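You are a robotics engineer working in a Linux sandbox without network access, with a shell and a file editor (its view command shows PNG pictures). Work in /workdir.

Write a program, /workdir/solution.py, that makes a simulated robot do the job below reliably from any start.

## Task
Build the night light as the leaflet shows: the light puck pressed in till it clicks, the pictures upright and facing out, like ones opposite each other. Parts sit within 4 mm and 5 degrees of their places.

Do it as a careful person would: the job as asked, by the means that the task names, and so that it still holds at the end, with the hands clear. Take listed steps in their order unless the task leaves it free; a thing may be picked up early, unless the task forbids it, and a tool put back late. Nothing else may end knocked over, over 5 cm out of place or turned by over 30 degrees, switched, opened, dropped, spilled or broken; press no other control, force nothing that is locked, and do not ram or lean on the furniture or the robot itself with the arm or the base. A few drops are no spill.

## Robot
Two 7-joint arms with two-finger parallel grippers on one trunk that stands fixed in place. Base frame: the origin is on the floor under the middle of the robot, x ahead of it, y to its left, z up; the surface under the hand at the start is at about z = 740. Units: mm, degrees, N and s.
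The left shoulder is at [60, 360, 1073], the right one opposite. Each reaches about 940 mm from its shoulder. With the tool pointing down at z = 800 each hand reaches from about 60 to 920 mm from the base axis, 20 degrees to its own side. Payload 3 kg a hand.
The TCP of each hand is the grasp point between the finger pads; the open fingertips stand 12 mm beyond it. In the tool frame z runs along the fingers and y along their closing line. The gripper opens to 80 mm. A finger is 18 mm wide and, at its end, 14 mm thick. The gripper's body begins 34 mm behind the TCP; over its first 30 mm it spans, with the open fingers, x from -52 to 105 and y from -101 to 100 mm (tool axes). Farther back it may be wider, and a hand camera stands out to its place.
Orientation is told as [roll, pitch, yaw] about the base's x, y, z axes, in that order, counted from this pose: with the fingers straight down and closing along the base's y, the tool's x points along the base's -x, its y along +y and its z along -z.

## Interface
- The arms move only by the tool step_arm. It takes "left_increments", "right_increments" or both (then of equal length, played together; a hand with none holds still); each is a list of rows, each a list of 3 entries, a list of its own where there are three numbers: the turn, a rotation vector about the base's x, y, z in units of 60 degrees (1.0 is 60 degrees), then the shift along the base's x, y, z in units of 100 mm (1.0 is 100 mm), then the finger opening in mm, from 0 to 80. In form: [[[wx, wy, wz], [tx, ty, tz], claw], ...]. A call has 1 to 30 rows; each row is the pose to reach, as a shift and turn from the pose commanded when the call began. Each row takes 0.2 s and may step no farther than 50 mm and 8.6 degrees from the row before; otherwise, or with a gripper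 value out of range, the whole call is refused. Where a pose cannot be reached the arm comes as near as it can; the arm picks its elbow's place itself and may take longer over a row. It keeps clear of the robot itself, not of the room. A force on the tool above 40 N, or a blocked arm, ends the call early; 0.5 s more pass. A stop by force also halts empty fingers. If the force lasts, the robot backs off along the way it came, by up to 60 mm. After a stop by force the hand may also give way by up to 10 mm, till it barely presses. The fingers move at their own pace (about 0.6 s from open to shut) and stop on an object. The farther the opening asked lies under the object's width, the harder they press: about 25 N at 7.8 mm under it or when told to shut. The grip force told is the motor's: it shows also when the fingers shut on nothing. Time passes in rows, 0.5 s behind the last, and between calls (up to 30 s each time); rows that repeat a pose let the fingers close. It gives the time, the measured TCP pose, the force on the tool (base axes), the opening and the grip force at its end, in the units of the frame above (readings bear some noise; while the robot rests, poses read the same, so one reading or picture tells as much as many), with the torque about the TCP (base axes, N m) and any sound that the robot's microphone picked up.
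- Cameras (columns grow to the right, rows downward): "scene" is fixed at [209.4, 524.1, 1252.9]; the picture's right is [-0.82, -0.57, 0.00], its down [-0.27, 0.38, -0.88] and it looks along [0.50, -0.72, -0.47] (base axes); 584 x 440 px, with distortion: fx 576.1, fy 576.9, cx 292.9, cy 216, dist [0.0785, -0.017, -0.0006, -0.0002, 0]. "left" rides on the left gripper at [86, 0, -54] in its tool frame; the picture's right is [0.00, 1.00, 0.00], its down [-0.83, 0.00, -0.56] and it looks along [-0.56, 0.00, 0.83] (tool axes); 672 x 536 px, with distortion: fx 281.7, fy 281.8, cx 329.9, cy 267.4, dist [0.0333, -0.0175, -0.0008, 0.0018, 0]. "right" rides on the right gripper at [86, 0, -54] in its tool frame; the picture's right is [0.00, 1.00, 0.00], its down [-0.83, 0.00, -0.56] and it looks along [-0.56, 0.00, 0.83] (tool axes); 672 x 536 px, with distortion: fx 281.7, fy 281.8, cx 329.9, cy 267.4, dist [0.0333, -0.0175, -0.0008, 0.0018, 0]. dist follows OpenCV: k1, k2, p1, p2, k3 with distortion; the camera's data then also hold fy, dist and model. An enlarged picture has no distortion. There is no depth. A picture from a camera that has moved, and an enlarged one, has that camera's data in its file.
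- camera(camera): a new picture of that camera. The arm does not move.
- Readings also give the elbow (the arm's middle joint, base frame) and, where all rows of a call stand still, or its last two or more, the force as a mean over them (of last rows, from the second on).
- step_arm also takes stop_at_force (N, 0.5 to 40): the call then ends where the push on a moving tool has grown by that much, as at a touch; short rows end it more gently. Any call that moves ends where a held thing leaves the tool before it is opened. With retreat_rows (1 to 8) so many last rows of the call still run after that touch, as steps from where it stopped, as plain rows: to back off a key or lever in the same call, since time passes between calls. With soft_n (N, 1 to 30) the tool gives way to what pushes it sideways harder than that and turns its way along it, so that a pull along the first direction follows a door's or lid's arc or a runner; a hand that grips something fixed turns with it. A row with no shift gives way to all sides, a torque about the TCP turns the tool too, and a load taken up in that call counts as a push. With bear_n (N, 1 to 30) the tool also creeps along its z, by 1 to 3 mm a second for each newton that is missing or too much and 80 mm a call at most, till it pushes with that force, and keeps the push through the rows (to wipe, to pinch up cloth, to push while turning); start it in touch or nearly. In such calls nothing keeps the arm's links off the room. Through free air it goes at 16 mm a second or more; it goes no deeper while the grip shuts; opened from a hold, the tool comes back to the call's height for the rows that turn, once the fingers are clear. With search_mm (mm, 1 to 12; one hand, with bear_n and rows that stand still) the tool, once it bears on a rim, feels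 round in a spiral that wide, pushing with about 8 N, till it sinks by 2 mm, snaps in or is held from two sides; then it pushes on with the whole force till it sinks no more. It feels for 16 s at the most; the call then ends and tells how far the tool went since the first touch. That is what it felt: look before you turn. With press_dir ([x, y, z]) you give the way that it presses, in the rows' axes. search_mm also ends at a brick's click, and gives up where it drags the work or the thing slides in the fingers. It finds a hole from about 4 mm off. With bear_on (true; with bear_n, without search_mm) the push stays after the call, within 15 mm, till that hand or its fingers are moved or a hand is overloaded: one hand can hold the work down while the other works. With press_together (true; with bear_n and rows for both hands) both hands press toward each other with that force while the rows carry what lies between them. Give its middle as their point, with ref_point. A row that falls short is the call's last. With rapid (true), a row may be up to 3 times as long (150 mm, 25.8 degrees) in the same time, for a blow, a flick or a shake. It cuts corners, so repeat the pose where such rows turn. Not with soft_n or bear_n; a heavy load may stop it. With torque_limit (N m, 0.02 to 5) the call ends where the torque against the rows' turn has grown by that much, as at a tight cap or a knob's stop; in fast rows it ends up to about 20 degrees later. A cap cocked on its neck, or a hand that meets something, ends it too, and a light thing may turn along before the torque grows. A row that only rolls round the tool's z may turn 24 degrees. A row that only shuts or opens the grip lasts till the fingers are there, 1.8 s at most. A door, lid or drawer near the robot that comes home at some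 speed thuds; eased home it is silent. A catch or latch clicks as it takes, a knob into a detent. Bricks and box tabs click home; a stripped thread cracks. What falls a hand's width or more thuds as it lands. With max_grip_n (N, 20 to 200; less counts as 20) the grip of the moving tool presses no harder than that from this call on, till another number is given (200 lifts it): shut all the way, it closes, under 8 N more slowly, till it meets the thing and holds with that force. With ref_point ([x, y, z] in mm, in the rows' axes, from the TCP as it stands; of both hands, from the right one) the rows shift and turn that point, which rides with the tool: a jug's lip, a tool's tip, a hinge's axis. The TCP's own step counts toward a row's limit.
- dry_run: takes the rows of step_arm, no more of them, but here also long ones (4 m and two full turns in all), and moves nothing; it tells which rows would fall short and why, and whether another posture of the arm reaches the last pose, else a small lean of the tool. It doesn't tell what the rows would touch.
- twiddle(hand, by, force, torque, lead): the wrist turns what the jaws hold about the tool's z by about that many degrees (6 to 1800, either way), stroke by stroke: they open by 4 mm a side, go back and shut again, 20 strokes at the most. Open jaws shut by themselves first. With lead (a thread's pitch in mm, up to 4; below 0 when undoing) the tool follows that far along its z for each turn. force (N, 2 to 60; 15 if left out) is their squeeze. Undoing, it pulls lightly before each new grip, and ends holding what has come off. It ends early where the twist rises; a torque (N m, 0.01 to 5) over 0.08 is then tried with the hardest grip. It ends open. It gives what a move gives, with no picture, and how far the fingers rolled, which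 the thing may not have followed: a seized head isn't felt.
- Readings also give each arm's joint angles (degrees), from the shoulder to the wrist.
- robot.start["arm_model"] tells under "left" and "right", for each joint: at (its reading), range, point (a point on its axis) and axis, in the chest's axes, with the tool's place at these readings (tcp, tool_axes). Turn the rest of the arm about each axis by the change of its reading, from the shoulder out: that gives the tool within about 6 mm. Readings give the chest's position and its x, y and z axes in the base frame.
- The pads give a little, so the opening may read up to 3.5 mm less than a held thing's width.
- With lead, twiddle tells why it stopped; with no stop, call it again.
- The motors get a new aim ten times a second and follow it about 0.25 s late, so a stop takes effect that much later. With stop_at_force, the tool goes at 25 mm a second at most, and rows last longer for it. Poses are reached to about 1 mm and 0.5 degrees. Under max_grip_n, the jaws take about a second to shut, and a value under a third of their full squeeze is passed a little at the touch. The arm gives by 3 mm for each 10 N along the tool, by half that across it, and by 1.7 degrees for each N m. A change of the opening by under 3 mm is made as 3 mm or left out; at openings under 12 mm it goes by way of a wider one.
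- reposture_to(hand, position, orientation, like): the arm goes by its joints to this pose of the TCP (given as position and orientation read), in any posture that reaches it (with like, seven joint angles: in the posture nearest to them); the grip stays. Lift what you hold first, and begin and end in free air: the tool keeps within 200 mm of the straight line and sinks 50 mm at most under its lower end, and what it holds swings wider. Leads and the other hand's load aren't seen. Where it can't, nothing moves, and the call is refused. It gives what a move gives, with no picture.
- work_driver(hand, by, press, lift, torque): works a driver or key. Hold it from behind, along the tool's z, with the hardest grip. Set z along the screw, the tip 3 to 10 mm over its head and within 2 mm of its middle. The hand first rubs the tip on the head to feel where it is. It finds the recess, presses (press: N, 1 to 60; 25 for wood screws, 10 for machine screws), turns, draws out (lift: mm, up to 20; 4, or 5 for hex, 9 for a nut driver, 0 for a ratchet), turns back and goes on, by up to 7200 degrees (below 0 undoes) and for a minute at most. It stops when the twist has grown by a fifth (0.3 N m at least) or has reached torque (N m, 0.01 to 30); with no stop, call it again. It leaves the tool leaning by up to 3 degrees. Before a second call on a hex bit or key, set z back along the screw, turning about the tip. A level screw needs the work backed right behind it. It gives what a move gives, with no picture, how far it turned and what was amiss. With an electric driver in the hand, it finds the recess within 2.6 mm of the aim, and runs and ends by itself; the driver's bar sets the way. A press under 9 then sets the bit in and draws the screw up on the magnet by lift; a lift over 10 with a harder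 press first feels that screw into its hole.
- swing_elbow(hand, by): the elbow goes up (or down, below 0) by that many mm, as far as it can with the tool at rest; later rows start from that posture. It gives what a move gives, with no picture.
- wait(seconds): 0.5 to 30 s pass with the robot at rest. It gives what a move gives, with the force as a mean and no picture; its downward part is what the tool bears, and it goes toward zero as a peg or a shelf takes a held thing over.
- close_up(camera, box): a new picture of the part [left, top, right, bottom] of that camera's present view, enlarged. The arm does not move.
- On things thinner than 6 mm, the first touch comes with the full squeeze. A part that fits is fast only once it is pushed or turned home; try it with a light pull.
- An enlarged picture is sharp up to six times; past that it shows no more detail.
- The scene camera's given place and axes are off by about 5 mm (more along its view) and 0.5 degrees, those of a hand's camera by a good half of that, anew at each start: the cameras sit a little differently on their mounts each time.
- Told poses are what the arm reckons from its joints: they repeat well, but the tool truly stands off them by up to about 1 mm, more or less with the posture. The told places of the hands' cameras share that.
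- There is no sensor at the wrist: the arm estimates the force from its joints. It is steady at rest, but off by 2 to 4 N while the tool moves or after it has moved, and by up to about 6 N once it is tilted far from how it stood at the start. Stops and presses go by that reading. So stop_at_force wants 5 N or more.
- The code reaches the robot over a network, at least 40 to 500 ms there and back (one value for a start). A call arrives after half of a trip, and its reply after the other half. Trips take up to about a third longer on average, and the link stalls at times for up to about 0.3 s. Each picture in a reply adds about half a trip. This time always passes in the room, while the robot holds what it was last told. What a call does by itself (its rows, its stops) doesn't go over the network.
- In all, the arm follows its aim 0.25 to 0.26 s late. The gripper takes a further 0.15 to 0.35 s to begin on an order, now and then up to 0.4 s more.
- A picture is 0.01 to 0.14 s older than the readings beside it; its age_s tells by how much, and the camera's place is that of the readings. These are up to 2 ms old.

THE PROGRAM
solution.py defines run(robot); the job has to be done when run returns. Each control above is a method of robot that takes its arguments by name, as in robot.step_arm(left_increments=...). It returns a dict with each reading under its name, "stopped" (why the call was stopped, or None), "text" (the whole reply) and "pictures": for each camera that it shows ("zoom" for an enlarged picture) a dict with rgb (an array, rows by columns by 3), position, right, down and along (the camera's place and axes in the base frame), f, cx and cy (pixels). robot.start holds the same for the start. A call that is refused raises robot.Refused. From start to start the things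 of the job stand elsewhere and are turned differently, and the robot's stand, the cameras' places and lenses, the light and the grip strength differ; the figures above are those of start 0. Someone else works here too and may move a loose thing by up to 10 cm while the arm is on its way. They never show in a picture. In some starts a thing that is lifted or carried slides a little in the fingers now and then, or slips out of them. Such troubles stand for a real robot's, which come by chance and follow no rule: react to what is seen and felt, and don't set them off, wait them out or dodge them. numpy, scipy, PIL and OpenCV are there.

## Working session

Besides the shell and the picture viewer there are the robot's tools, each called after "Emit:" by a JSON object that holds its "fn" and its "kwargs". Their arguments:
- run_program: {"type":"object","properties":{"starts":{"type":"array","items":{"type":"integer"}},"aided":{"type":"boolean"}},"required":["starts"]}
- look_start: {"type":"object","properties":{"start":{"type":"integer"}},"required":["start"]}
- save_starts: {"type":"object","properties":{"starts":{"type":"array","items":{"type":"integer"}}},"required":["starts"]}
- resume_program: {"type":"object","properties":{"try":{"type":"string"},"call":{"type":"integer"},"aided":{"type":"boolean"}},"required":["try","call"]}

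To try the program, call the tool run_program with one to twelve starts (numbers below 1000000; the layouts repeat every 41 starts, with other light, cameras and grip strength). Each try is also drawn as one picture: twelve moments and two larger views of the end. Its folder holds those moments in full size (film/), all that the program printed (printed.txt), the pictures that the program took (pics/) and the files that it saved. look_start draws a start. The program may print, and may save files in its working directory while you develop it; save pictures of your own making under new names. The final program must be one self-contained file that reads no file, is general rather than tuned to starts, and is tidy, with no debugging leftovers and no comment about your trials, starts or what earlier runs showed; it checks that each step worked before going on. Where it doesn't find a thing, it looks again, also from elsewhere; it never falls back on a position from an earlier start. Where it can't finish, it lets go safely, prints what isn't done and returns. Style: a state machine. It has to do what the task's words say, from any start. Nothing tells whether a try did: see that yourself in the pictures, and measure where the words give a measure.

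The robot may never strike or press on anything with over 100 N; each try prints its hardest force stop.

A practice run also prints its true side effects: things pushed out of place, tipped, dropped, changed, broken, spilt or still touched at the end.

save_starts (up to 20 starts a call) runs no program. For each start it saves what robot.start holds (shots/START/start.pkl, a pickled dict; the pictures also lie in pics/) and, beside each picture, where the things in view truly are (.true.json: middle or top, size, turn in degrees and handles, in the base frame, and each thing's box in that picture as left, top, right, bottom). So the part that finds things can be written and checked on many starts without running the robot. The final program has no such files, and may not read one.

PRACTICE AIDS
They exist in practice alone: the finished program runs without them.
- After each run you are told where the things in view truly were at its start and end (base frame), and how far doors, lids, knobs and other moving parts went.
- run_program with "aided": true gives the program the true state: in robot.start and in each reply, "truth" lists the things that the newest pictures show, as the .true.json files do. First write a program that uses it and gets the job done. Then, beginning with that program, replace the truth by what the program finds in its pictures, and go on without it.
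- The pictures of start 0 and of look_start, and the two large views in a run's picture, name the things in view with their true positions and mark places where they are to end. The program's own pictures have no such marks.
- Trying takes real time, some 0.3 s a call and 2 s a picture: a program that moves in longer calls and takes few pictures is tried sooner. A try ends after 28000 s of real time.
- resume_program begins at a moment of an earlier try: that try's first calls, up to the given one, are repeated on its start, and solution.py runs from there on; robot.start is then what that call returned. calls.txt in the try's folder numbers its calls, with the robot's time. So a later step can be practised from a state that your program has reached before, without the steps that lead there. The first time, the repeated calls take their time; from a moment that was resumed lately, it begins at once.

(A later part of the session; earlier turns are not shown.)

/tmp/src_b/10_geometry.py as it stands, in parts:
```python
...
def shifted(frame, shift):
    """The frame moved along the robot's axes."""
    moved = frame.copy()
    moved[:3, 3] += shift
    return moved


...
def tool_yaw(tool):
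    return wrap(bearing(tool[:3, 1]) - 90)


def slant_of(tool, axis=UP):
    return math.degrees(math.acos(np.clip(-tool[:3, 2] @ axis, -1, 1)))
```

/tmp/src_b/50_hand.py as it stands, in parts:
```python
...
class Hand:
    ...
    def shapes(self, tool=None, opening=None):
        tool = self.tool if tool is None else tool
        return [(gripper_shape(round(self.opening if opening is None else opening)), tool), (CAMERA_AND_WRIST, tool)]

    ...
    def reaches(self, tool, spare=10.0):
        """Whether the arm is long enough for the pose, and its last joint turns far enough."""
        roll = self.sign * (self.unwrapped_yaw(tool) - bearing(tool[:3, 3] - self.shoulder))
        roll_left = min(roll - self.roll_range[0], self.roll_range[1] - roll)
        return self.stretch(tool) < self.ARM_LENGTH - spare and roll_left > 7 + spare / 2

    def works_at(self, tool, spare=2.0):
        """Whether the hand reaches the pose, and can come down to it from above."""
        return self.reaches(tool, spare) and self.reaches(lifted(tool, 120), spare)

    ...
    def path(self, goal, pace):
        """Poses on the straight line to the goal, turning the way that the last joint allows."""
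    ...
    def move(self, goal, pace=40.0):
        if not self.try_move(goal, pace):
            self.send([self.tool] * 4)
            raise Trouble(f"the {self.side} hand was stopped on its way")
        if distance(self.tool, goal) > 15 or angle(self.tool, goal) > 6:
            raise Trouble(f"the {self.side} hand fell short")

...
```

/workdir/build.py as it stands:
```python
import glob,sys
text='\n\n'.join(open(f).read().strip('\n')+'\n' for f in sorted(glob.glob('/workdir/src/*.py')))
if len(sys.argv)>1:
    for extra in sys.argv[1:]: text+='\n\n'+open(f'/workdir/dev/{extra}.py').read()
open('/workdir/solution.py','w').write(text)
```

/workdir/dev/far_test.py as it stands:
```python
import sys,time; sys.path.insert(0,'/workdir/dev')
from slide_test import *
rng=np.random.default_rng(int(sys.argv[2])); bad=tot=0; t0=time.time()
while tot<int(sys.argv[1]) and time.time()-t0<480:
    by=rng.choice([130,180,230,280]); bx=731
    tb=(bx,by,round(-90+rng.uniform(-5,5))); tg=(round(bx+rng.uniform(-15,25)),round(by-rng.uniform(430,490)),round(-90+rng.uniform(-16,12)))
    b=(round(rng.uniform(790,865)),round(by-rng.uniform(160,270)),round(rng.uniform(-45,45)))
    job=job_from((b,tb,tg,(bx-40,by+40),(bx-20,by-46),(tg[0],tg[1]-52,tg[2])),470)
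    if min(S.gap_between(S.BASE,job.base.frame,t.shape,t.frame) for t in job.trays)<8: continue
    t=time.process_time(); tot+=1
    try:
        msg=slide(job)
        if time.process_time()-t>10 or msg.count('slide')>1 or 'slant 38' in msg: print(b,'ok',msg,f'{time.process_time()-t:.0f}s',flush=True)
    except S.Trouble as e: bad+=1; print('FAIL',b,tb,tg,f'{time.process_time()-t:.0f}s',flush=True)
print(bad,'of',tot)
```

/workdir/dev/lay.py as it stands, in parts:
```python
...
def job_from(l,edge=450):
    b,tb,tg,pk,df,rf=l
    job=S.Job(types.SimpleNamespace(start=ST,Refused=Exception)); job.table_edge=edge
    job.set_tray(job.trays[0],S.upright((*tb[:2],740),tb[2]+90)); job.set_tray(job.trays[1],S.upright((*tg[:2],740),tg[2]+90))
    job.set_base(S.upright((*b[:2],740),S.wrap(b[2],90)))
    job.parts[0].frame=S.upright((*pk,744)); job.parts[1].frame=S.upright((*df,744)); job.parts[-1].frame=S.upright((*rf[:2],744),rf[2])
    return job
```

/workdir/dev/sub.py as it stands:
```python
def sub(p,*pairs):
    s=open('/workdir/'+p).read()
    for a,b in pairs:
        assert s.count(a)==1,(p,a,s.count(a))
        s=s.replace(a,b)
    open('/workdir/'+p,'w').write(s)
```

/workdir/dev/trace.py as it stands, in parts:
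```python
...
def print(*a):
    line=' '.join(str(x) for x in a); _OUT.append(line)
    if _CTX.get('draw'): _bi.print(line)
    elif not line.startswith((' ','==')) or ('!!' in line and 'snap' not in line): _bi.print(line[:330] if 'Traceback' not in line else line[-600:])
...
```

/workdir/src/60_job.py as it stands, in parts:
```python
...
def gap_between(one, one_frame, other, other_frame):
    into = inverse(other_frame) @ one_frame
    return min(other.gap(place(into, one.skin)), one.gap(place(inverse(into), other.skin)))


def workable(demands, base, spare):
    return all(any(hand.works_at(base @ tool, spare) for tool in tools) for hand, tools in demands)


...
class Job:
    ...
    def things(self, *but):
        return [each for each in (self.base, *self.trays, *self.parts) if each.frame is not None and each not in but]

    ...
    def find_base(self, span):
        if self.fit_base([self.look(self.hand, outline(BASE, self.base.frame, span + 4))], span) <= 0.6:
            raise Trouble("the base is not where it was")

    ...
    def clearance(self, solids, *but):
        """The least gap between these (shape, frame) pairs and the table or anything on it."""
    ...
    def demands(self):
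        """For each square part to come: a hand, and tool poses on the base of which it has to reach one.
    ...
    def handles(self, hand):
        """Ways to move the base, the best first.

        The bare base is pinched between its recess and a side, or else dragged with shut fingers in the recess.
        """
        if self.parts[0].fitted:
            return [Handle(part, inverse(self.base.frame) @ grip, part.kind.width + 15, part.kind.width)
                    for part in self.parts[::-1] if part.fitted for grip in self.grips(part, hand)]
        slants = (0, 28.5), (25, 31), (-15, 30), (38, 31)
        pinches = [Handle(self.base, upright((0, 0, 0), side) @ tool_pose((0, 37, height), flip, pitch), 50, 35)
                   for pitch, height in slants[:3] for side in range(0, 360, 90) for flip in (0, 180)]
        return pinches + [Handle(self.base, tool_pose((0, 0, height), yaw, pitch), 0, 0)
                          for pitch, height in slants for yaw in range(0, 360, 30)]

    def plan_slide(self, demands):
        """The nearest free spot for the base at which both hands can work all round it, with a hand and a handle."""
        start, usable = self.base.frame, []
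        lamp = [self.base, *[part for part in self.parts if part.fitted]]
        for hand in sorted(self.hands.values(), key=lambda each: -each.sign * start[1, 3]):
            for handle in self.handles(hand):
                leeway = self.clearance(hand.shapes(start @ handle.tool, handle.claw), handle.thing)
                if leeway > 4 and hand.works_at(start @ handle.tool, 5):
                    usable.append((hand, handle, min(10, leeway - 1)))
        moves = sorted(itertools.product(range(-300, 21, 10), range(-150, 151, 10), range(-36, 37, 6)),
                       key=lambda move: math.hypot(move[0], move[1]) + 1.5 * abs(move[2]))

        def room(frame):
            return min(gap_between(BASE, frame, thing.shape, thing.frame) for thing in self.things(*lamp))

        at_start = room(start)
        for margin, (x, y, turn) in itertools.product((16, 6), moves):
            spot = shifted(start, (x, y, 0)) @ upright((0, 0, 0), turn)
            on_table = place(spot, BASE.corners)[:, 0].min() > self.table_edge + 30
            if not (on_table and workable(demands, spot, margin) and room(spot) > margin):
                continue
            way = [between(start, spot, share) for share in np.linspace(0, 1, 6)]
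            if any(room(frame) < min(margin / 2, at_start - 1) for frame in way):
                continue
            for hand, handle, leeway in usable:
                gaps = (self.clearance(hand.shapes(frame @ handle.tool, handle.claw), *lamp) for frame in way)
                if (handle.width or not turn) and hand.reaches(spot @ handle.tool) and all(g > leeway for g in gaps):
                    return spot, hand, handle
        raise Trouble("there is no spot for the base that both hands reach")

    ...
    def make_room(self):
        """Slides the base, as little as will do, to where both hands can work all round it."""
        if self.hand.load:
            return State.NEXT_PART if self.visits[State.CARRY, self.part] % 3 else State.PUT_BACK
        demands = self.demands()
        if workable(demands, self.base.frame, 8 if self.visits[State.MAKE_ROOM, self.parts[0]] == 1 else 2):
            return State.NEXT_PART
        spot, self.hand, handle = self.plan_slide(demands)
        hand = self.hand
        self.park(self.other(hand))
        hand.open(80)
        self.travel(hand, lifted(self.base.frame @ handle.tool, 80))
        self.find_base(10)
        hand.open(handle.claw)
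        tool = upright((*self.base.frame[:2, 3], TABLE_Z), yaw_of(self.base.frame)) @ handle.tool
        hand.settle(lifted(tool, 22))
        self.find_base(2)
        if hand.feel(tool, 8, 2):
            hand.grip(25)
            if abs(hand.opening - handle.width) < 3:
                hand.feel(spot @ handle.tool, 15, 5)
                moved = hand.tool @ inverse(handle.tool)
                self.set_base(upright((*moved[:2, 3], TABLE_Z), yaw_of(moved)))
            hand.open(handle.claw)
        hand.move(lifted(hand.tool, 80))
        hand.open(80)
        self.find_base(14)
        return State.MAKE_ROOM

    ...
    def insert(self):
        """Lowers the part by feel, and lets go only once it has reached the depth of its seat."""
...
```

Emit:
{"fn": "run_program", "kwargs": {"starts": [24,65,106,51,22,53], "aided": true}}

```text
start 24: the program ran to its end; ended at 80 s after 41 calls; force stops 0; side effects: none; picture: runs/033_start24/film.png
truly, at the start (base frame, mm): lamp base middle [840.0, 44.0, 750.0], turned 107.0 degrees; yellow diffuser middle [711.0, 184.0, 772.0], turned 59.0 degrees; lamp post middle [786.0, 296.0, 794.0], turned -90.0 degrees; lamp post middle [786.0, 252.0, 794.0], turned -90.0 degrees; lamp post middle [786.0, 208.0, 794.0], turned -90.0 degrees; lamp post middle [786.0, 164.0, 794.0], turned -90.0 degrees; whale panel middle [817.0, -134.0, 785.0], turned -86.0 degrees; jellyfish panel middle [771.0, -137.0, 785.0], turned -86.0 degrees; jellyfish panel middle [679.0, -143.0, 785.0], turned -86.0 degrees; whale panel middle [725.0, -140.0, 785.0], turned -86.0 degrees; lamp roof middle [755.0, -257.0, 768.0], turned -86.0 degrees; light puck middle [673.0, 286.0, 761.0], turned 42.0 degrees;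 green lamp tray middle [752.0, -205.0, 751.0], turned -86.0 degrees; beige lamp tray middle [731.0, 230.0, 749.0], turned -90.0 degrees
truly, at the end (base frame, mm): lamp base middle [692.0, 28.0, 750.0], turned 107.0 degrees; yellow diffuser middle [711.0, 184.0, 772.0], turned 59.0 degrees; lamp post middle [786.0, 296.0, 794.0], turned -90.0 degrees; lamp post middle [786.0, 252.0, 794.0], turned -90.0 degrees; lamp post middle [786.0, 208.0, 794.0], turned -90.0 degrees; lamp post middle [786.0, 164.0, 794.0], turned -90.0 degrees; whale panel middle [817.0, -134.0, 785.0], turned -86.0 degrees; jellyfish panel middle [771.0, -137.0, 785.0], turned -86.0 degrees; jellyfish panel middle [679.0, -143.0, 785.0], turned -86.0 degrees; whale panel middle [725.0, -140.0, 785.0], turned -86.0 degrees; lamp roof middle [755.0, -257.0, 768.0], turned -86.0 degrees; light puck middle [673.0, 286.0, 761.0], turned 42.0 degrees
MAKE_ROOM: the base is not where it was
Not fitted: puck, diffuser, post, post, post, post, panel, panel, panel, panel, roof

start 65: the program ran to its end; ended at 91 s after 45 calls; force stops 0; side effects: none; picture: runs/033_start65/film.png
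truly, at the start (base frame, mm): lamp base middle [840.0, 44.0, 750.0], turned 107.0 degrees; yellow diffuser middle [711.0, 184.0, 772.0], turned 59.0 degrees; lamp post middle [786.0, 296.0, 794.0], turned -90.0 degrees; lamp post middle [786.0, 252.0, 794.0], turned -90.0 degrees; lamp post middle [786.0, 208.0, 794.0], turned -90.0 degrees; lamp post middle [786.0, 164.0, 794.0], turned -90.0 degrees; whale panel middle [817.0, -135.0, 785.0], turned -86.0 degrees; jellyfish panel middle [771.0, -138.0, 785.0], turned -86.0 degrees; jellyfish panel middle [679.0, -143.0, 785.0], turned -86.0 degrees; whale panel middle [725.0, -141.0, 785.0], turned -86.0 degrees; lamp roof middle [755.0, -257.0, 768.0], turned -86.0 degrees; light puck middle [673.0, 286.0, 761.0], turned 42.0 degrees; beige lamp tray middle [731.0, 230.0, 749.0], turned -90.0 degrees; green lamp tray middle [752.0, -205.0, 751.0], turned -86.0 degrees
truly, at the end (base frame, mm): lamp base middle [690.0, 34.0, 750.0], turned 109.0 degrees; yellow diffuser middle [711.0, 184.0, 772.0], turned 59.0 degrees; lamp post middle [786.0, 296.0, 794.0], turned -90.0 degrees; lamp post middle [786.0, 252.0, 794.0], turned -90.0 degrees; lamp post middle [786.0, 208.0, 794.0], turned -90.0 degrees; lamp post middle [786.0, 164.0, 794.0], turned -90.0 degrees; whale panel middle [817.0, -135.0, 785.0], turned -86.0 degrees; jellyfish panel middle [771.0, -138.0, 785.0], turned -86.0 degrees; jellyfish panel middle [679.0, -143.0, 785.0], turned -86.0 degrees; whale panel middle [725.0, -141.0, 785.0], turned -86.0 degrees; lamp roof middle [755.0, -257.0, 768.0], turned -86.0 degrees; light puck middle [673.0, 286.0, 761.0], turned 42.0 degrees
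MAKE_ROOM: the base is not where it was
Not fitted: puck, diffuser, post, post, post, post, panel, panel, panel, panel, roof

start 106: the program ran to its end; ended at 55 s after 24 calls; force stops 0; side effects: none; picture: runs/033_start106/film.png
truly, at the start (base frame, mm): lamp base middle [840.0, 44.0, 750.0], turned 107.0 degrees; yellow diffuser middle [711.0, 184.0, 772.0], turned 59.0 degrees; lamp post middle [786.0, 296.0, 794.0], turned -90.0 degrees; lamp post middle [786.0, 252.0, 794.0], turned -90.0 degrees; lamp post middle [786.0, 208.0, 794.0], turned -90.0 degrees; lamp post middle [786.0, 164.0, 794.0], turned -90.0 degrees; whale panel middle [817.0, -134.0, 785.0], turned -86.0 degrees; jellyfish panel middle [771.0, -137.0, 785.0], turned -86.0 degrees; jellyfish panel middle [679.0, -143.0, 785.0], turned -86.0 degrees; whale panel middle [725.0, -140.0, 785.0], turned -86.0 degrees; lamp roof middle [755.0, -257.0, 768.0], turned -86.0 degrees; light puck middle [673.0, 286.0, 761.0], turned 42.0 degrees; beige lamp tray middle [731.0, 230.0, 749.0], turned -90.0 degrees; green lamp tray middle [752.0, -205.0, 751.0], turned -86.0 degrees
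truly, at the end (base frame, mm): lamp base middle [711.0, 22.0, 750.0], turned 109.0 degrees; yellow diffuser middle [711.0, 184.0, 772.0], turned 59.0 degrees; lamp post middle [786.0, 296.0, 794.0], turned -90.0 degrees; lamp post middle [786.0, 252.0, 794.0], turned -90.0 degrees; lamp post middle [786.0, 208.0, 794.0], turned -90.0 degrees; lamp post middle [786.0, 164.0, 794.0], turned -90.0 degrees; whale panel middle [817.0, -134.0, 785.0], turned -86.0 degrees; jellyfish panel middle [771.0, -137.0, 785.0], turned -86.0 degrees; jellyfish panel middle [679.0, -143.0, 785.0], turned -86.0 degrees; whale panel middle [725.0, -140.0, 785.0], turned -86.0 degrees; lamp roof middle [755.0, -257.0, 768.0], turned -86.0 degrees; light puck middle [673.0, 286.0, 761.0], turned 42.0 degrees
Not fitted: puck, diffuser, post, post, post, post, panel, panel, panel, panel, roof

start 51: the program ran to its end; ended at 125 s after 48 calls; force stops 0; side effects: none; picture: runs/033_start51/film.png
truly, at the start (base frame, mm): lamp base middle [841.0, -80.0, 750.0], turned -70.0 degrees; yellow diffuser middle [675.0, 63.0, 772.0], turned 161.0 degrees; lamp post middle [767.0, 198.0, 794.0], turned -94.0 degrees; lamp post middle [763.0, 154.0, 794.0], turned -94.0 degrees; lamp post middle [760.0, 110.0, 794.0], turned -94.0 degrees; lamp post middle [757.0, 66.0, 794.0], turned -94.0 degrees; whale panel middle [803.0, -255.0, 785.0], turned -86.0 degrees; jellyfish panel middle [757.0, -258.0, 785.0], turned -86.0 degrees; jellyfish panel middle [665.0, -264.0, 785.0], turned -86.0 degrees; whale panel middle [711.0, -261.0, 785.0], turned -86.0 degrees; lamp roof middle [742.0, -377.0, 768.0], turned -86.0 degrees; light puck middle [670.0, 179.0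, 761.0], turned -94.0 degrees; beige lamp tray middle [707.0, 136.0, 749.0], turned -94.0 degrees; green lamp tray middle [739.0, -325.0, 751.0], turned -86.0 degrees
truly, at the end (base frame, mm): lamp base middle [653.0, -57.0, 750.0], turned -71.0 degrees; yellow diffuser middle [675.0, 63.0, 772.0], turned 161.0 degrees; lamp post middle [767.0, 198.0, 794.0], turned -94.0 degrees; lamp post middle [763.0, 154.0, 794.0], turned -94.0 degrees; lamp post middle [760.0, 110.0, 794.0], turned -94.0 degrees; lamp post middle [757.0, 66.0, 794.0], turned -94.0 degrees; whale panel middle [803.0, -255.0, 785.0], turned -86.0 degrees; jellyfish panel middle [757.0, -258.0, 785.0], turned -86.0 degrees; jellyfish panel middle [665.0, -264.0, 785.0], turned -86.0 degrees; whale panel middle [711.0, -261.0, 785.0], turned -86.0 degrees; lamp roof middle [742.0, -377.0, 768.0], turned -86.0 degrees; light puck middle [670.0, 179.0, 761.0], turned -94.0 degrees
MAKE_ROOM: the base is not where it was
Not fitted: puck, diffuser, post, post, post, post, panel, panel, panel, panel, roof

start 22: the program ran to its end; ended at 53 s after 25 calls; force stops 0; side effects: none; picture: runs/033_start22/film.png
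truly, at the start (base frame, mm): lamp base middle [840.0, -89.0, 750.0], turned -127.0 degrees; yellow diffuser middle [704.0, 77.0, 772.0], turned 96.0 degrees; lamp post middle [788.0, 189.0, 794.0], turned -94.0 degrees; lamp post middle [785.0, 145.0, 794.0], turned -94.0 degrees; lamp post middle [781.0, 101.0, 794.0], turned -94.0 degrees; lamp post middle [778.0, 57.0, 794.0], turned -94.0 degrees; whale panel middle [802.0, -258.0, 785.0], turned -95.0 degrees; jellyfish panel middle [756.0, -254.0, 785.0], turned -95.0 degrees; jellyfish panel middle [665.0, -245.0, 785.0], turned -95.0 degrees; whale panel middle [710.0, -249.0, 785.0], turned -95.0 degrees; lamp roof middle [722.0, -369.0, 768.0], turned -95.0 degrees; light puck middle [691.0, 170.0, 761.0], turned -94.0 degrees; green lamp tray middle [727.0, -317.0, 751.0], turned -95.0 degrees; beige lamp tray middle [728.0, 127.0, 749.0], turned -94.0 degrees
truly, at the end (base frame, mm): lamp base middle [674.0, -74.0, 750.0], turned -127.0 degrees; yellow diffuser middle [704.0, 77.0, 772.0], turned 96.0 degrees; lamp post middle [788.0, 189.0, 794.0], turned -94.0 degrees; lamp post middle [785.0, 145.0, 794.0], turned -94.0 degrees; lamp post middle [781.0, 101.0, 794.0], turned -94.0 degrees; lamp post middle [778.0, 57.0, 794.0], turned -94.0 degrees; whale panel middle [802.0, -258.0, 785.0], turned -95.0 degrees; jellyfish panel middle [756.0, -254.0, 785.0], turned -95.0 degrees; jellyfish panel middle [665.0, -245.0, 785.0], turned -95.0 degrees; whale panel middle [710.0, -249.0, 785.0], turned -95.0 degrees; lamp roof middle [722.0, -369.0, 768.0], turned -95.0 degrees; light puck middle [691.0, 170.0, 761.0], turned -94.0 degrees
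Not fitted: puck, diffuser, post, post, post, post, panel, panel, panel, panel, roof

start 53: the program ran to its end; ended at 44 s after 24 calls; force stops 0; side effects: none; picture: runs/033_start53/film.png
truly, at the start (base frame, mm): lamp base middle [680.0, -168.0, 750.0], turned 160.0 degrees; yellow diffuser middle [628.0, 40.0, 772.0], turned -19.0 degrees; lamp post middle [671.0, 146.0, 794.0], turned -83.0 degrees; lamp post middle [676.0, 103.0, 794.0], turned -83.0 degrees; lamp post middle [681.0, 59.0, 794.0], turned -83.0 degrees; lamp post middle [687.0, 15.0, 794.0], turned -83.0 degrees; whale panel middle [703.0, -330.0, 785.0], turned -89.0 degrees; jellyfish panel middle [657.0, -331.0, 785.0], turned -89.0 degrees; jellyfish panel middle [565.0, -332.0, 785.0], turned -89.0 degrees; whale panel middle [611.0, -331.0, 785.0], turned -89.0 degrees; lamp roof middle [636.0, -449.0, 768.0], turned -89.0 degrees; light puck middle [579.0, 109.0, 761.0], turned -83.0 degrees; beige lamp tray middle [624.0, 74.0, 749.0], turned -83.0 degrees; green lamp tray middle [635.0, -397.0, 751.0], turned -89.0 degrees
truly, at the end (base frame, mm): lamp base middle [608.0, -138.0, 750.0], turned 161.0 degrees; yellow diffuser middle [628.0, 40.0, 772.0], turned -19.0 degrees; lamp post middle [671.0, 146.0, 794.0], turned -83.0 degrees; lamp post middle [676.0, 103.0, 794.0], turned -83.0 degrees; lamp post middle [681.0, 59.0, 794.0], turned -83.0 degrees; lamp post middle [687.0, 15.0, 794.0], turned -83.0 degrees; whale panel middle [703.0, -330.0, 785.0], turned -89.0 degrees; jellyfish panel middle [657.0, -331.0, 785.0], turned -89.0 degrees; jellyfish panel middle [565.0, -332.0, 785.0], turned -89.0 degrees; whale panel middle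 [611.0, -331.0, 785.0], turned -89.0 degrees; lamp roof middle [636.0, -449.0, 768.0], turned -89.0 degrees; light puck middle [579.0, 109.0, 761.0], turned -83.0 degrees; green lamp tray middle [635.0, -397.0, 751.0], turned -89.0 degrees
Not fitted: puck, diffuser, post, post, post, post, panel, panel, panel, panel, roof
```

```bash
cd /workdir; for s in 24 65 106 51 22 53; do echo == $s; grep 'stop_at\|max_grip\|BASE\|!!\|MAKE' runs/033_start$s/trace.txt | cut -c1-150 | sed 's/lean.*moved/moved/'; done
```

```text
== 24
    fit[11] BASE at [840.5   45.18 740.71] yaw 17.1 moved [0.5  0.18 0.71] [-0.    0.   -1.88] support 1.00
    fit[16] BASE at [838.92  46.47 740.7 ] yaw 14.9 moved [-1.58  1.29 -0.02] [-0.   -0.   -2.17] support 0.04
MAKE_ROOM: the base is not where it was
    fit[28] BASE at [754.08  29.95 740.33] yaw 17.0 moved [ 1.58 -0.05  0.33] [ 0.   -0.   -0.02] support 1.00
    fit[32] BASE at [753.91  29.71 740.06] yaw 17.0 moved [-0.17 -0.24 -0.28] [ 0.   -0.   -0.03] support 0.99
    [33] l [743.2  65.1 768.4] [-0.1  0.  16.8] F [ 1.3  0.  -0.9] o 50.0 0.1 {'stop_at_force': 8}   q [21 59  3 73 -3 49 42]
    [34] l [743.2  65.2 768.3] [ 0.   0.  16.9] F [ 1.2 -0.5 -0.9] o 35.0 24.0 {'max_grip_n': 25}   q [21 59  3 73 -3 49 42]
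    [35] l [681.8  64.9 768.1] [ 0.  -0.2 16.9] F [ 1.2  0.5 -0.9] o 35.2 23.8 {'stop_at_force': 15}   q [23 49  3 92 -4 39 44]
    fit[39] BASE at [693.31  28.7  740.08] yaw 17.0 moved [ 0.66 -0.83  0.08] [ 0.   -0.    0.13] support 0.99
== 65
    fit[11] BASE at [839.8   43.96 740.53] yaw 17.0 moved [-0.2  -1.04  0.53] [-0.    0.   -1.98] support 1.00
    fit[14] BASE at [840.03  43.86 739.16] yaw 17.0 moved [ 0.23 -0.11 -1.37] [-0.    0.    0.03] support 1.00
    [15] l [839.7  44.5 770.1] [   0.    38.  -162.9] F [-0.4  3.   0.5] o 0.0 22.6 {'stop_at_force': 8}   q [ 21  72   6  56 -57  34 -98]
    [16] l [839.8  44.4 770.4] [   0.    38.  -162.9] F [-0.1  2.5  0.6] o 0.0 22.0 {'max_grip_n': 25}   q [ 21  72   6  56 -57  34 -98]
    [17] l [743.7  38.2 772. ] [   0.1   37.7 -161.9] F [2.3 0.4 2.3] o 0.0 21.8 {'stop_at_force': 15}   q [ 26  55   1  85 -69  28 -77]
    [18] l [689.2  35.2 770.6] [  -0.2   38.2 -161.1] F [1.3 0.4 1.1] o 0.0 22.9 {'stop_at_force': 15}   q [ 30  49  -2  96 -74  28 -66]
    fit[21] BASE at [699.7   32.09 739.59] yaw 18.9 moved [10.43 -3.23 -0.41] [-0.    0.   -0.09] support 0.49
MAKE_ROOM: the base is not where it was
    fit[31] BASE at [707.91  35.07 739.9 ] yaw 18.9 moved [-2.09  0.07 -0.1 ] [ 0.   -0.   -0.07] support 1.00
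    fit[36] BASE at [707.67  34.55 739.83] yaw 18.9 moved [-0.24 -0.52 -0.07] [ 0.   -0.   -0.02] support 0.98
    [37] l [696.   69.4 768. ] [-0.1  0.  18.7] F [-1.2  0.3  2. ] o 50.0 0.0 {'stop_at_force': 8}   q [27 51 -3 88  4 41 41]
    [38] l [696.1  69.3 768.1] [-0.1  0.  18.7] F [-1.  -0.2  2.1] o 35.1 20.8 {'max_grip_n': 25}   q [27 51 -3 88  4 41 41]
    [39] l [677.8  70.6 768.1] [ 0.  -0.1 19.2] F [-0.1  1.1  0.7] o 35.1 21.1 {'stop_at_force': 15}   q [28 48 -3 93  4 39 42]
    fit[43] BASE at [690.29  34.65 740.06] yaw 19.3 moved [ 0.28 -1.02  0.06] [ 0.   -0.    0.08] support 0.99
== 106
    fit[11] BASE at [840.22  44.22 740.23] yaw 16.9 moved [5.22 1.72 0.23] [ 0.    0.   -2.12] support 1.00
    fit[14] BASE at [839.86  43.8  739.67] yaw 16.9 moved [-0.36 -0.42 -0.56] [-0.    0.    0.02] support 1.00
    [15] l [840.1  44.2 771.2] [  -0.1   24.9 -163.2] F [-0.4 -0.6  2.8] o 0.0 23.4 {'stop_at_force': 8}   q [  16   76   16   46  -45   45 -117]
    [16] l [840.2  44.3 771.3] [  -0.1   24.9 -163.2] F [-0.3 -0.6  2.8] o 0.0 22.7 {'max_grip_n': 25}   q [  16   76   16   46  -45   45 -117]
    [17] l [743.4  29.7 771.2] [   0.2   25.2 -161.6] F [ 1.9 -0.6  2.9] o 0.0 23.0 {'stop_at_force': 15}   q [ 17  57  13  81 -54  34 -96]
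    [18] l [694.5  23.2 770.6] [   0.    25.  -160.8] F [2.1 0.4 3.6] o 0.0 23.1 {'stop_at_force': 15}   q [ 19  51  12  92 -57  32 -88]
    fit[21] BASE at [711.18  22.12 739.8 ] yaw 18.8 moved [16.68 -1.08 -0.2 ] [ 0.    0.   -0.38] support 0.99
== 51
    fit[11] BASE at [840.75 -80.1  740.37] yaw 19.9 moved [-1.75  2.4   0.37] [-0.    0.    0.87] support 0.99
    fit[14] BASE at [841.37 -79.53 740.16] yaw 19.8 moved [ 0.62  0.57 -0.22] [-0.    0.   -0.05] support 1.00
    [15] r [840.9 -80.7 770.3] [   0.1   37.9 -159.9] F [-0.5  0.3  0.5] o 0.0 22.6 {'stop_at_force': 8}   q [   1   71   22   67  -62   11 -141]
    [16] r [840.9 -80.5 770.7] [   0.1   37.9 -159.9] F [-0.3  0.2  0.4] o 0.0 23.3 {'max_grip_n': 25}   q [   1   71   22   67  -62   11 -141]
    [17] r [744.3 -66.5 771.5] [   0.1   38.  -160.6] F [2.1 0.4 1.6] o 0.0 22.5 {'stop_at_force': 15}   q [ 16  56   0  86 -86  -2 -96]
    [18] r [652.3 -52.2 770.8] [   0.    38.  -160.6] F [ 2.4 -0.2  2.1] o 0.0 22.5 {'stop_at_force': 15}   q [  14   46    8   99 -125    6  -58]
    fit[21] BASE at [663.43 -55.71 739.69] yaw 19.3 moved [11.13 -3.51 -0.31] [-0.   -0.   -0.05] support 0.53
MAKE_ROOM: the base is not where it was
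    fit[35] BASE at [671.9  -52.76 740.5 ] yaw 19.2 moved [-0.6   2.24  0.5 ] [ 0.  -0.   0.2] support 0.97
    fit[39] BASE at [671.23 -53.4  739.94] yaw 19.3 moved [-0.67 -0.64 -0.56] [ 0.   -0.    0.11] support 0.97
    [40] r [659.3 -17.5 768.4] [ 0.3  0.1 19. ] F [ 0.5 -0.6  0.9] o 50.2 0.1 {'stop_at_force': 8}   q [29 49  1 91  0 40 11]
    [41] r [659.2 -17.5 768.4] [ 0.3  0.1 19. ] F [ 0.1 -0.4  0.5] o 35.1 23.2 {'max_grip_n': 25}   q [29 49  1 91  0 40 11]
    [42] r [640.8 -20.4 768.2] [ 0.4  0.  19. ] F [ 1.6 -0.3  0.3] o 35.1 24.4 {'stop_at_force': 15}   q [30 47  1 96  0 37 11]
    fit[46] BASE at [653.24 -56.29 740.1 ] yaw 19.0 moved [ 0.45 -1.09  0.1 ] [ 0.   -0.    0.05] support 0.98
== 22
    fit[10] BASE at [840.4  -89.37 739.89] yaw -36.8 moved [ 2.9   0.63 -0.11] [0.   0.   0.24] support 0.99
    fit[15] BASE at [840.18 -89.06 740.04] yaw -36.7 moved [-0.22  0.31  0.15] [0.   0.   0.07] support 1.00
    [16] r [840.1 -89.6 771.2] [  0.   24.9 143.2] F [-0.5 -0.3  0.2] o 0.0 19.3 {'stop_at_force': 8}   q [  16   75   13   47  -43   52 -100]
    [17] r [839.9 -89.7 771. ] [  0.   24.8 143.2] F [-0.6 -0.3  0.2] o 0.0 19.7 {'max_grip_n': 25}   q [  16   75   13   47  -43   52 -100]
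    [18] r [741.5 -79.2 770.7] [  0.2  25.4 143.3] F [1.4 0.3 1.5] o 0.0 19.7 {'stop_at_force': 15}   q [ 16  55  12  84 -52  40 -81]
    [19] r [657.2 -70.1 771.1] [ -0.3  25.  143.1] F [ 1.9 -0.3 -1.5] o 0.0 19.8 {'stop_at_force': 15}   q [ 19  45  10 102 -57  35 -70]
    fit[22] BASE at [668.41 -69.7  739.78] yaw -36.7 moved [11.12  0.28 -0.22] [-0.   -0.    0.06] support 0.63
== 53
    fit[10] BASE at [ 679.43 -167.89  739.94] yaw -19.8 moved [-0.57 -0.39 -0.06] [ 0.    0.   -0.81] support 0.96
    fit[16] BASE at [ 679.72 -168.05  739.79] yaw -19.8 moved [ 0.3  -0.17 -0.15] [ 0.   -0.   -0.01] support 0.97
    [17] r [ 679.4 -167.7  768.1] [  0.2   0.2 -19.4] F [-1.2 -0.6  1. ] o 0.0 19.6 {'stop_at_force': 8}   q [ 13  43   4 102  -4  34  39]
    [18] r [ 679.4 -167.7  768.3] [  0.2   0.2 -19.5] F [-1.2 -0.6  1. ] o 0.0 19.8 {'max_grip_n': 25}   q [ 13  43   4 102  -4  34  39]
    [19] r [ 599.7 -127.5  768.9] [  0.3  -0.3 -19.1] F [-0.5  0.8  0.4] o 0.0 19.4 {'stop_at_force': 15}   q [ 19  36   4 117  -5  26  46]
    fit[22] BASE at [ 608.42 -137.46  739.53] yaw -18.8 moved [  8.53 -10.06  -0.47] [-0.   -0.    0.31] support 0.98
```

```bash
cd /workdir; python3 - <<'E'
import sys; sys.path.insert(0,'dev')
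from sub import sub
sub('src/60_job.py',('self.find_base(14)','self.find_base(22)'),('in slants[:3] for','in slants for'))
E
cat > /tmp/t.py <<'E'
import sys; sys.path.insert(0,'/workdir/dev')
from slide_test import *
import itertools,math
for b,tb,tg in [((831,15,-26),(731,230,-87),(737,-208,-91)),((862,-63,-15),(731,180,-95),(749,-254,-103)),((863,51,10),(731,230,-92),(738,-224,-96)),((864,15,29),(731,180,-94),(729,-307,-79)),((852,-15,27),(707,137,-94),(739,-325,-86))]:
    job=job_from((b,tb,tg,(tb[0]-40,tb[1]+40),(tb[0]-20,tb[1]-46),(tg[0],tg[1]-52,tg[2])),470)
    start=job.base.frame; dem=job.demands(); print(b)
    for hand in job.hands.values():
        for h in job.handles(hand):
            t=start@h.tool
            if hand.works_at(t,5):
                c=job.clearance(hand.shapes(t,h.claw),h.thing)
                if c>-3: print('  ',hand.side,h.width,'yaw',round(S.tool_yaw(t)),'slant',round(S.slant_of(t)),round(c),[round(job.clearance(hand.shapes(S.shifted(t,(-dx,0,0)),h.claw),h.thing)) for dx in (40,80,120,160)])
    print('  turn0 spots',[(x,y) for x in range(-100,-301,-20) for y in range(-60,61,20) if S.workable(dem,S.shifted(start,(x,y,0)),6) and min(S.gap_between(S.BASE,S.shifted(start,(x,y,0)),t.shape,t.frame) for t in job.things(job.base))>6][:6])
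E
python3 /tmp/t.py
```

```text
(831, 15, -26)
   left 35 yaw 154 slant 25 21 [1, 4, 17, 17]
   left 35 yaw 154 slant 25 -2 [0, 2, 7, 21]
   left 35 yaw 154 slant 38 9 [-9, 5, 17, 17]
   left 35 yaw 154 slant 38 -2 [0, 2, 14, 21]
   left 0 yaw 154 slant 25 21 [18, 19, 21, 21]
   left 0 yaw -176 slant 25 15 [14, 13, 12, 14]
   left 0 yaw 154 slant 38 12 [19, 19, 21, 21]
   left 0 yaw -176 slant 38 12 [11, 11, 12, 14]
   right 35 yaw 154 slant 25 -2 [0, 2, 7, 21]
   right 35 yaw 154 slant 38 -2 [0, 2, 14, 21]
   right 0 yaw -176 slant 25 15 [14, 13, 12, 14]
   right 0 yaw -146 slant 25 21 [7, 6, 8, 11]
   right 0 yaw -176 slant 38 12 [11, 11, 12, 14]
   right 0 yaw -146 slant 38 12 [5, 2, -1, -3]
  turn0 spots []
(862, -63, -15)
   right 0 yaw -165 slant 25 -1 [0, -6, -13, -15]
   right 0 yaw 165 slant 38 7 [-2, -10, -7, 20]
  turn0 spots []
(863, 51, 10)
   left 0 yaw 160 slant 25 21 [8, -6, 6, 13]
   left 0 yaw 160 slant 38 16 [-11, -6, 6, 13]
   left 0 yaw -170 slant 38 11 [5, 11, 21, 21]
  turn0 spots []
(864, 15, 29)
   left 0 yaw 179 slant 38 -3 [-15, -5, 5, 15]
  turn0 spots [(-180, -40), (-180, -20), (-200, -60), (-200, -40), (-200, -20), (-220, -60)]
(852, -15, 27)
   left 0 yaw 147 slant 38 0 [-10, -21, -18, 5]
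   left 0 yaw 177 slant 38 7 [-21, -15, 0, 5]
   right 35 yaw -153 slant 38 21 [19, 13, 21, 21]
   right 0 yaw -153 slant 25 3 [-9, 7, 12, 19]
   right 0 yaw 177 slant 38 7 [-21, -15, 0, 5]
   right 0 yaw -153 slant 38 3 [-8, 13, 16, 21]
  turn0 spots [(-200, -60), (-200, -40), (-220, -60), (-220, -40), (-240, -60), (-240, -40)]
```

```bash
cd /workdir; python3 - <<'E'
import sys; sys.path.insert(0,'dev')
from sub import sub
sub('src/60_job.py',
('''        """The nearest free spot for the base at which both hands can work all round it, with a hand and a handle."""
''','''        """The nearest free spot for the base at which both hands can work all round it, with a hand and a handle.

        Where no single slide gets there, the spot is just nearer to the robot.
        """
'''),
('''                       key=lambda move: math.hypot(move[0], move[1]) + 1.5 * abs(move[2]))
''','''                       key=lambda move: math.hypot(move[0], move[1]) + 1.5 * abs(move[2]))
        aims = [(move, demands, margin) for margin in (16, 6) for move in moves]
        aims += [(move, [], 10) for move in moves if move[0] <= -100]
'''),
('for margin, (x, y, turn) in itertools.product((16, 6), moves):','for (x, y, turn), needs, margin in aims:'),
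('workable(demands, spot, margin) and room','workable(needs, spot, margin) and room'),
('''                gaps = (self.clearance(hand.shapes(frame @ handle.tool, handle.claw), *lamp) for frame in way)
                if (handle.width or not turn) and hand.reaches(spot @ handle.tool) and all(g > leeway for g in gaps):
''','''                if (handle.width or not turn) and hand.reaches(spot @ handle.tool) and all(
                        self.clearance(hand.shapes(frame @ handle.tool, handle.claw), *lamp) > leeway for frame in way):
'''))
E
sed -i 's/time.time()-t0<480/time.time()-t0<1500/' dev/far_test.py
(timeout 1700 python3 dev/far_test.py 200 1 > /tmp/s1.txt &  timeout 1700 python3 dev/slide_test.py 16 2 > /tmp/s2.txt; wait); cut -c1-170 /tmp/s1.txt /tmp/s2.txt
```

```text
Still running in the background as job /tmp/bash_jobs.1000/b8abbea1714d (pid 10808).
```

```bash
cat /tmp/bash_jobs.1000/b8abbea1714d/stdout | sed 's/np.int64//' | cut -c1-150
```

```text
(857, -26, 8) ok  right pinch slide [-200.  -20.] 12 slant 38 6s
(855, 0, 28) ok  left pinch slide [-160.   10.] 0 slant 38 3s
(863, -15, 26) ok  right pinch slide [-170.   30.] 0 slant 38 3s
(853, -33, -43) ok  right pinch slide [-160.   30.] 0 slant 38 3s
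(862, -63, -15) ok  right drag slide [-100.   30.] 0 slant 38 right pinch slide [-80.  20.] 36 slant 0 27s
(863, 51, 10) ok  left drag slide [-100.  -20.] 0 slant 38 left pinch slide [-70. -10.] 12 slant 0 29s
(844, -125, -41) ok  right pinch slide [-170.   80.] 6 slant 15 19s
(859, -24, -25) ok  right drag slide [-100.   70.] 0 slant 38 left pinch slide [-60. -30.] 24 slant 0 28s
FAIL (864, 15, 29) (731, (180), -94) (729, -307, -79) 110s
(831, 15, -26) ok  left drag slide [-100.    0.] 0 slant 25 left pinch slide [-30.   0.] 24 slant 0 29s
(863, 30, -22) ok  left pinch slide [-160.  -10.] 0 slant 38 3s
(861, -18, -19) ok  left pinch slide [-160.   20.] 0 slant 38 4s
(855, 22, -20) ok  right pinch slide [-160.    0.] 30 slant 38 4s
(848, 8, 40) ok  left pinch slide [-200.  -70.] 12 slant 38 7s
(865, 87, -3) ok  left pinch slide [-270.   10.] 36 slant 25 12s
(862, 27, 23) ok  left pinch slide [-170.    0.] 0 slant 38 3s
(864, -45, 7) ok  right pinch slide [-190.   20.] 12 slant 38 4s
(845, 13, -28) ok  left pinch slide [-140.    0.] 0 slant 38 3s
(858, 18, 36) ok  left pinch slide [-160.    0.] 0 slant 38 3s
(855, 34, 2) ok  left drag slide [-100.    0.] 0 slant 38 left pinch slide [-60. -10.] 18 slant 0 28s
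(831, -23, 14) ok  right drag slide [-130.   30.] 0 slant 25 15s
(847, 42, -21) ok  right pinch slide [-150.  -20.] 30 slant 38 3s
(856, -38, 10) ok  right pinch slide [-160.   60.] 12 slant 38 3s
(851, 31, -4) ok  left pinch slide [-190.   20.] 36 slant 38 27s
1 of 200
10 (852, -15, 27) ok  right pinch slide [-200.  -60.] 24 slant 38 34s
0 of 480
```

```bash
cd /workdir; cp -r src src_v5; python3 build.py; awk 'length>120' solution.py; python3 -m pyflakes solution.py 2>&1 | head; cp solution.py dev/solution_v5_clean.py; python3 build.py trace
```

```text
python3.13: No module named pyflakes
```

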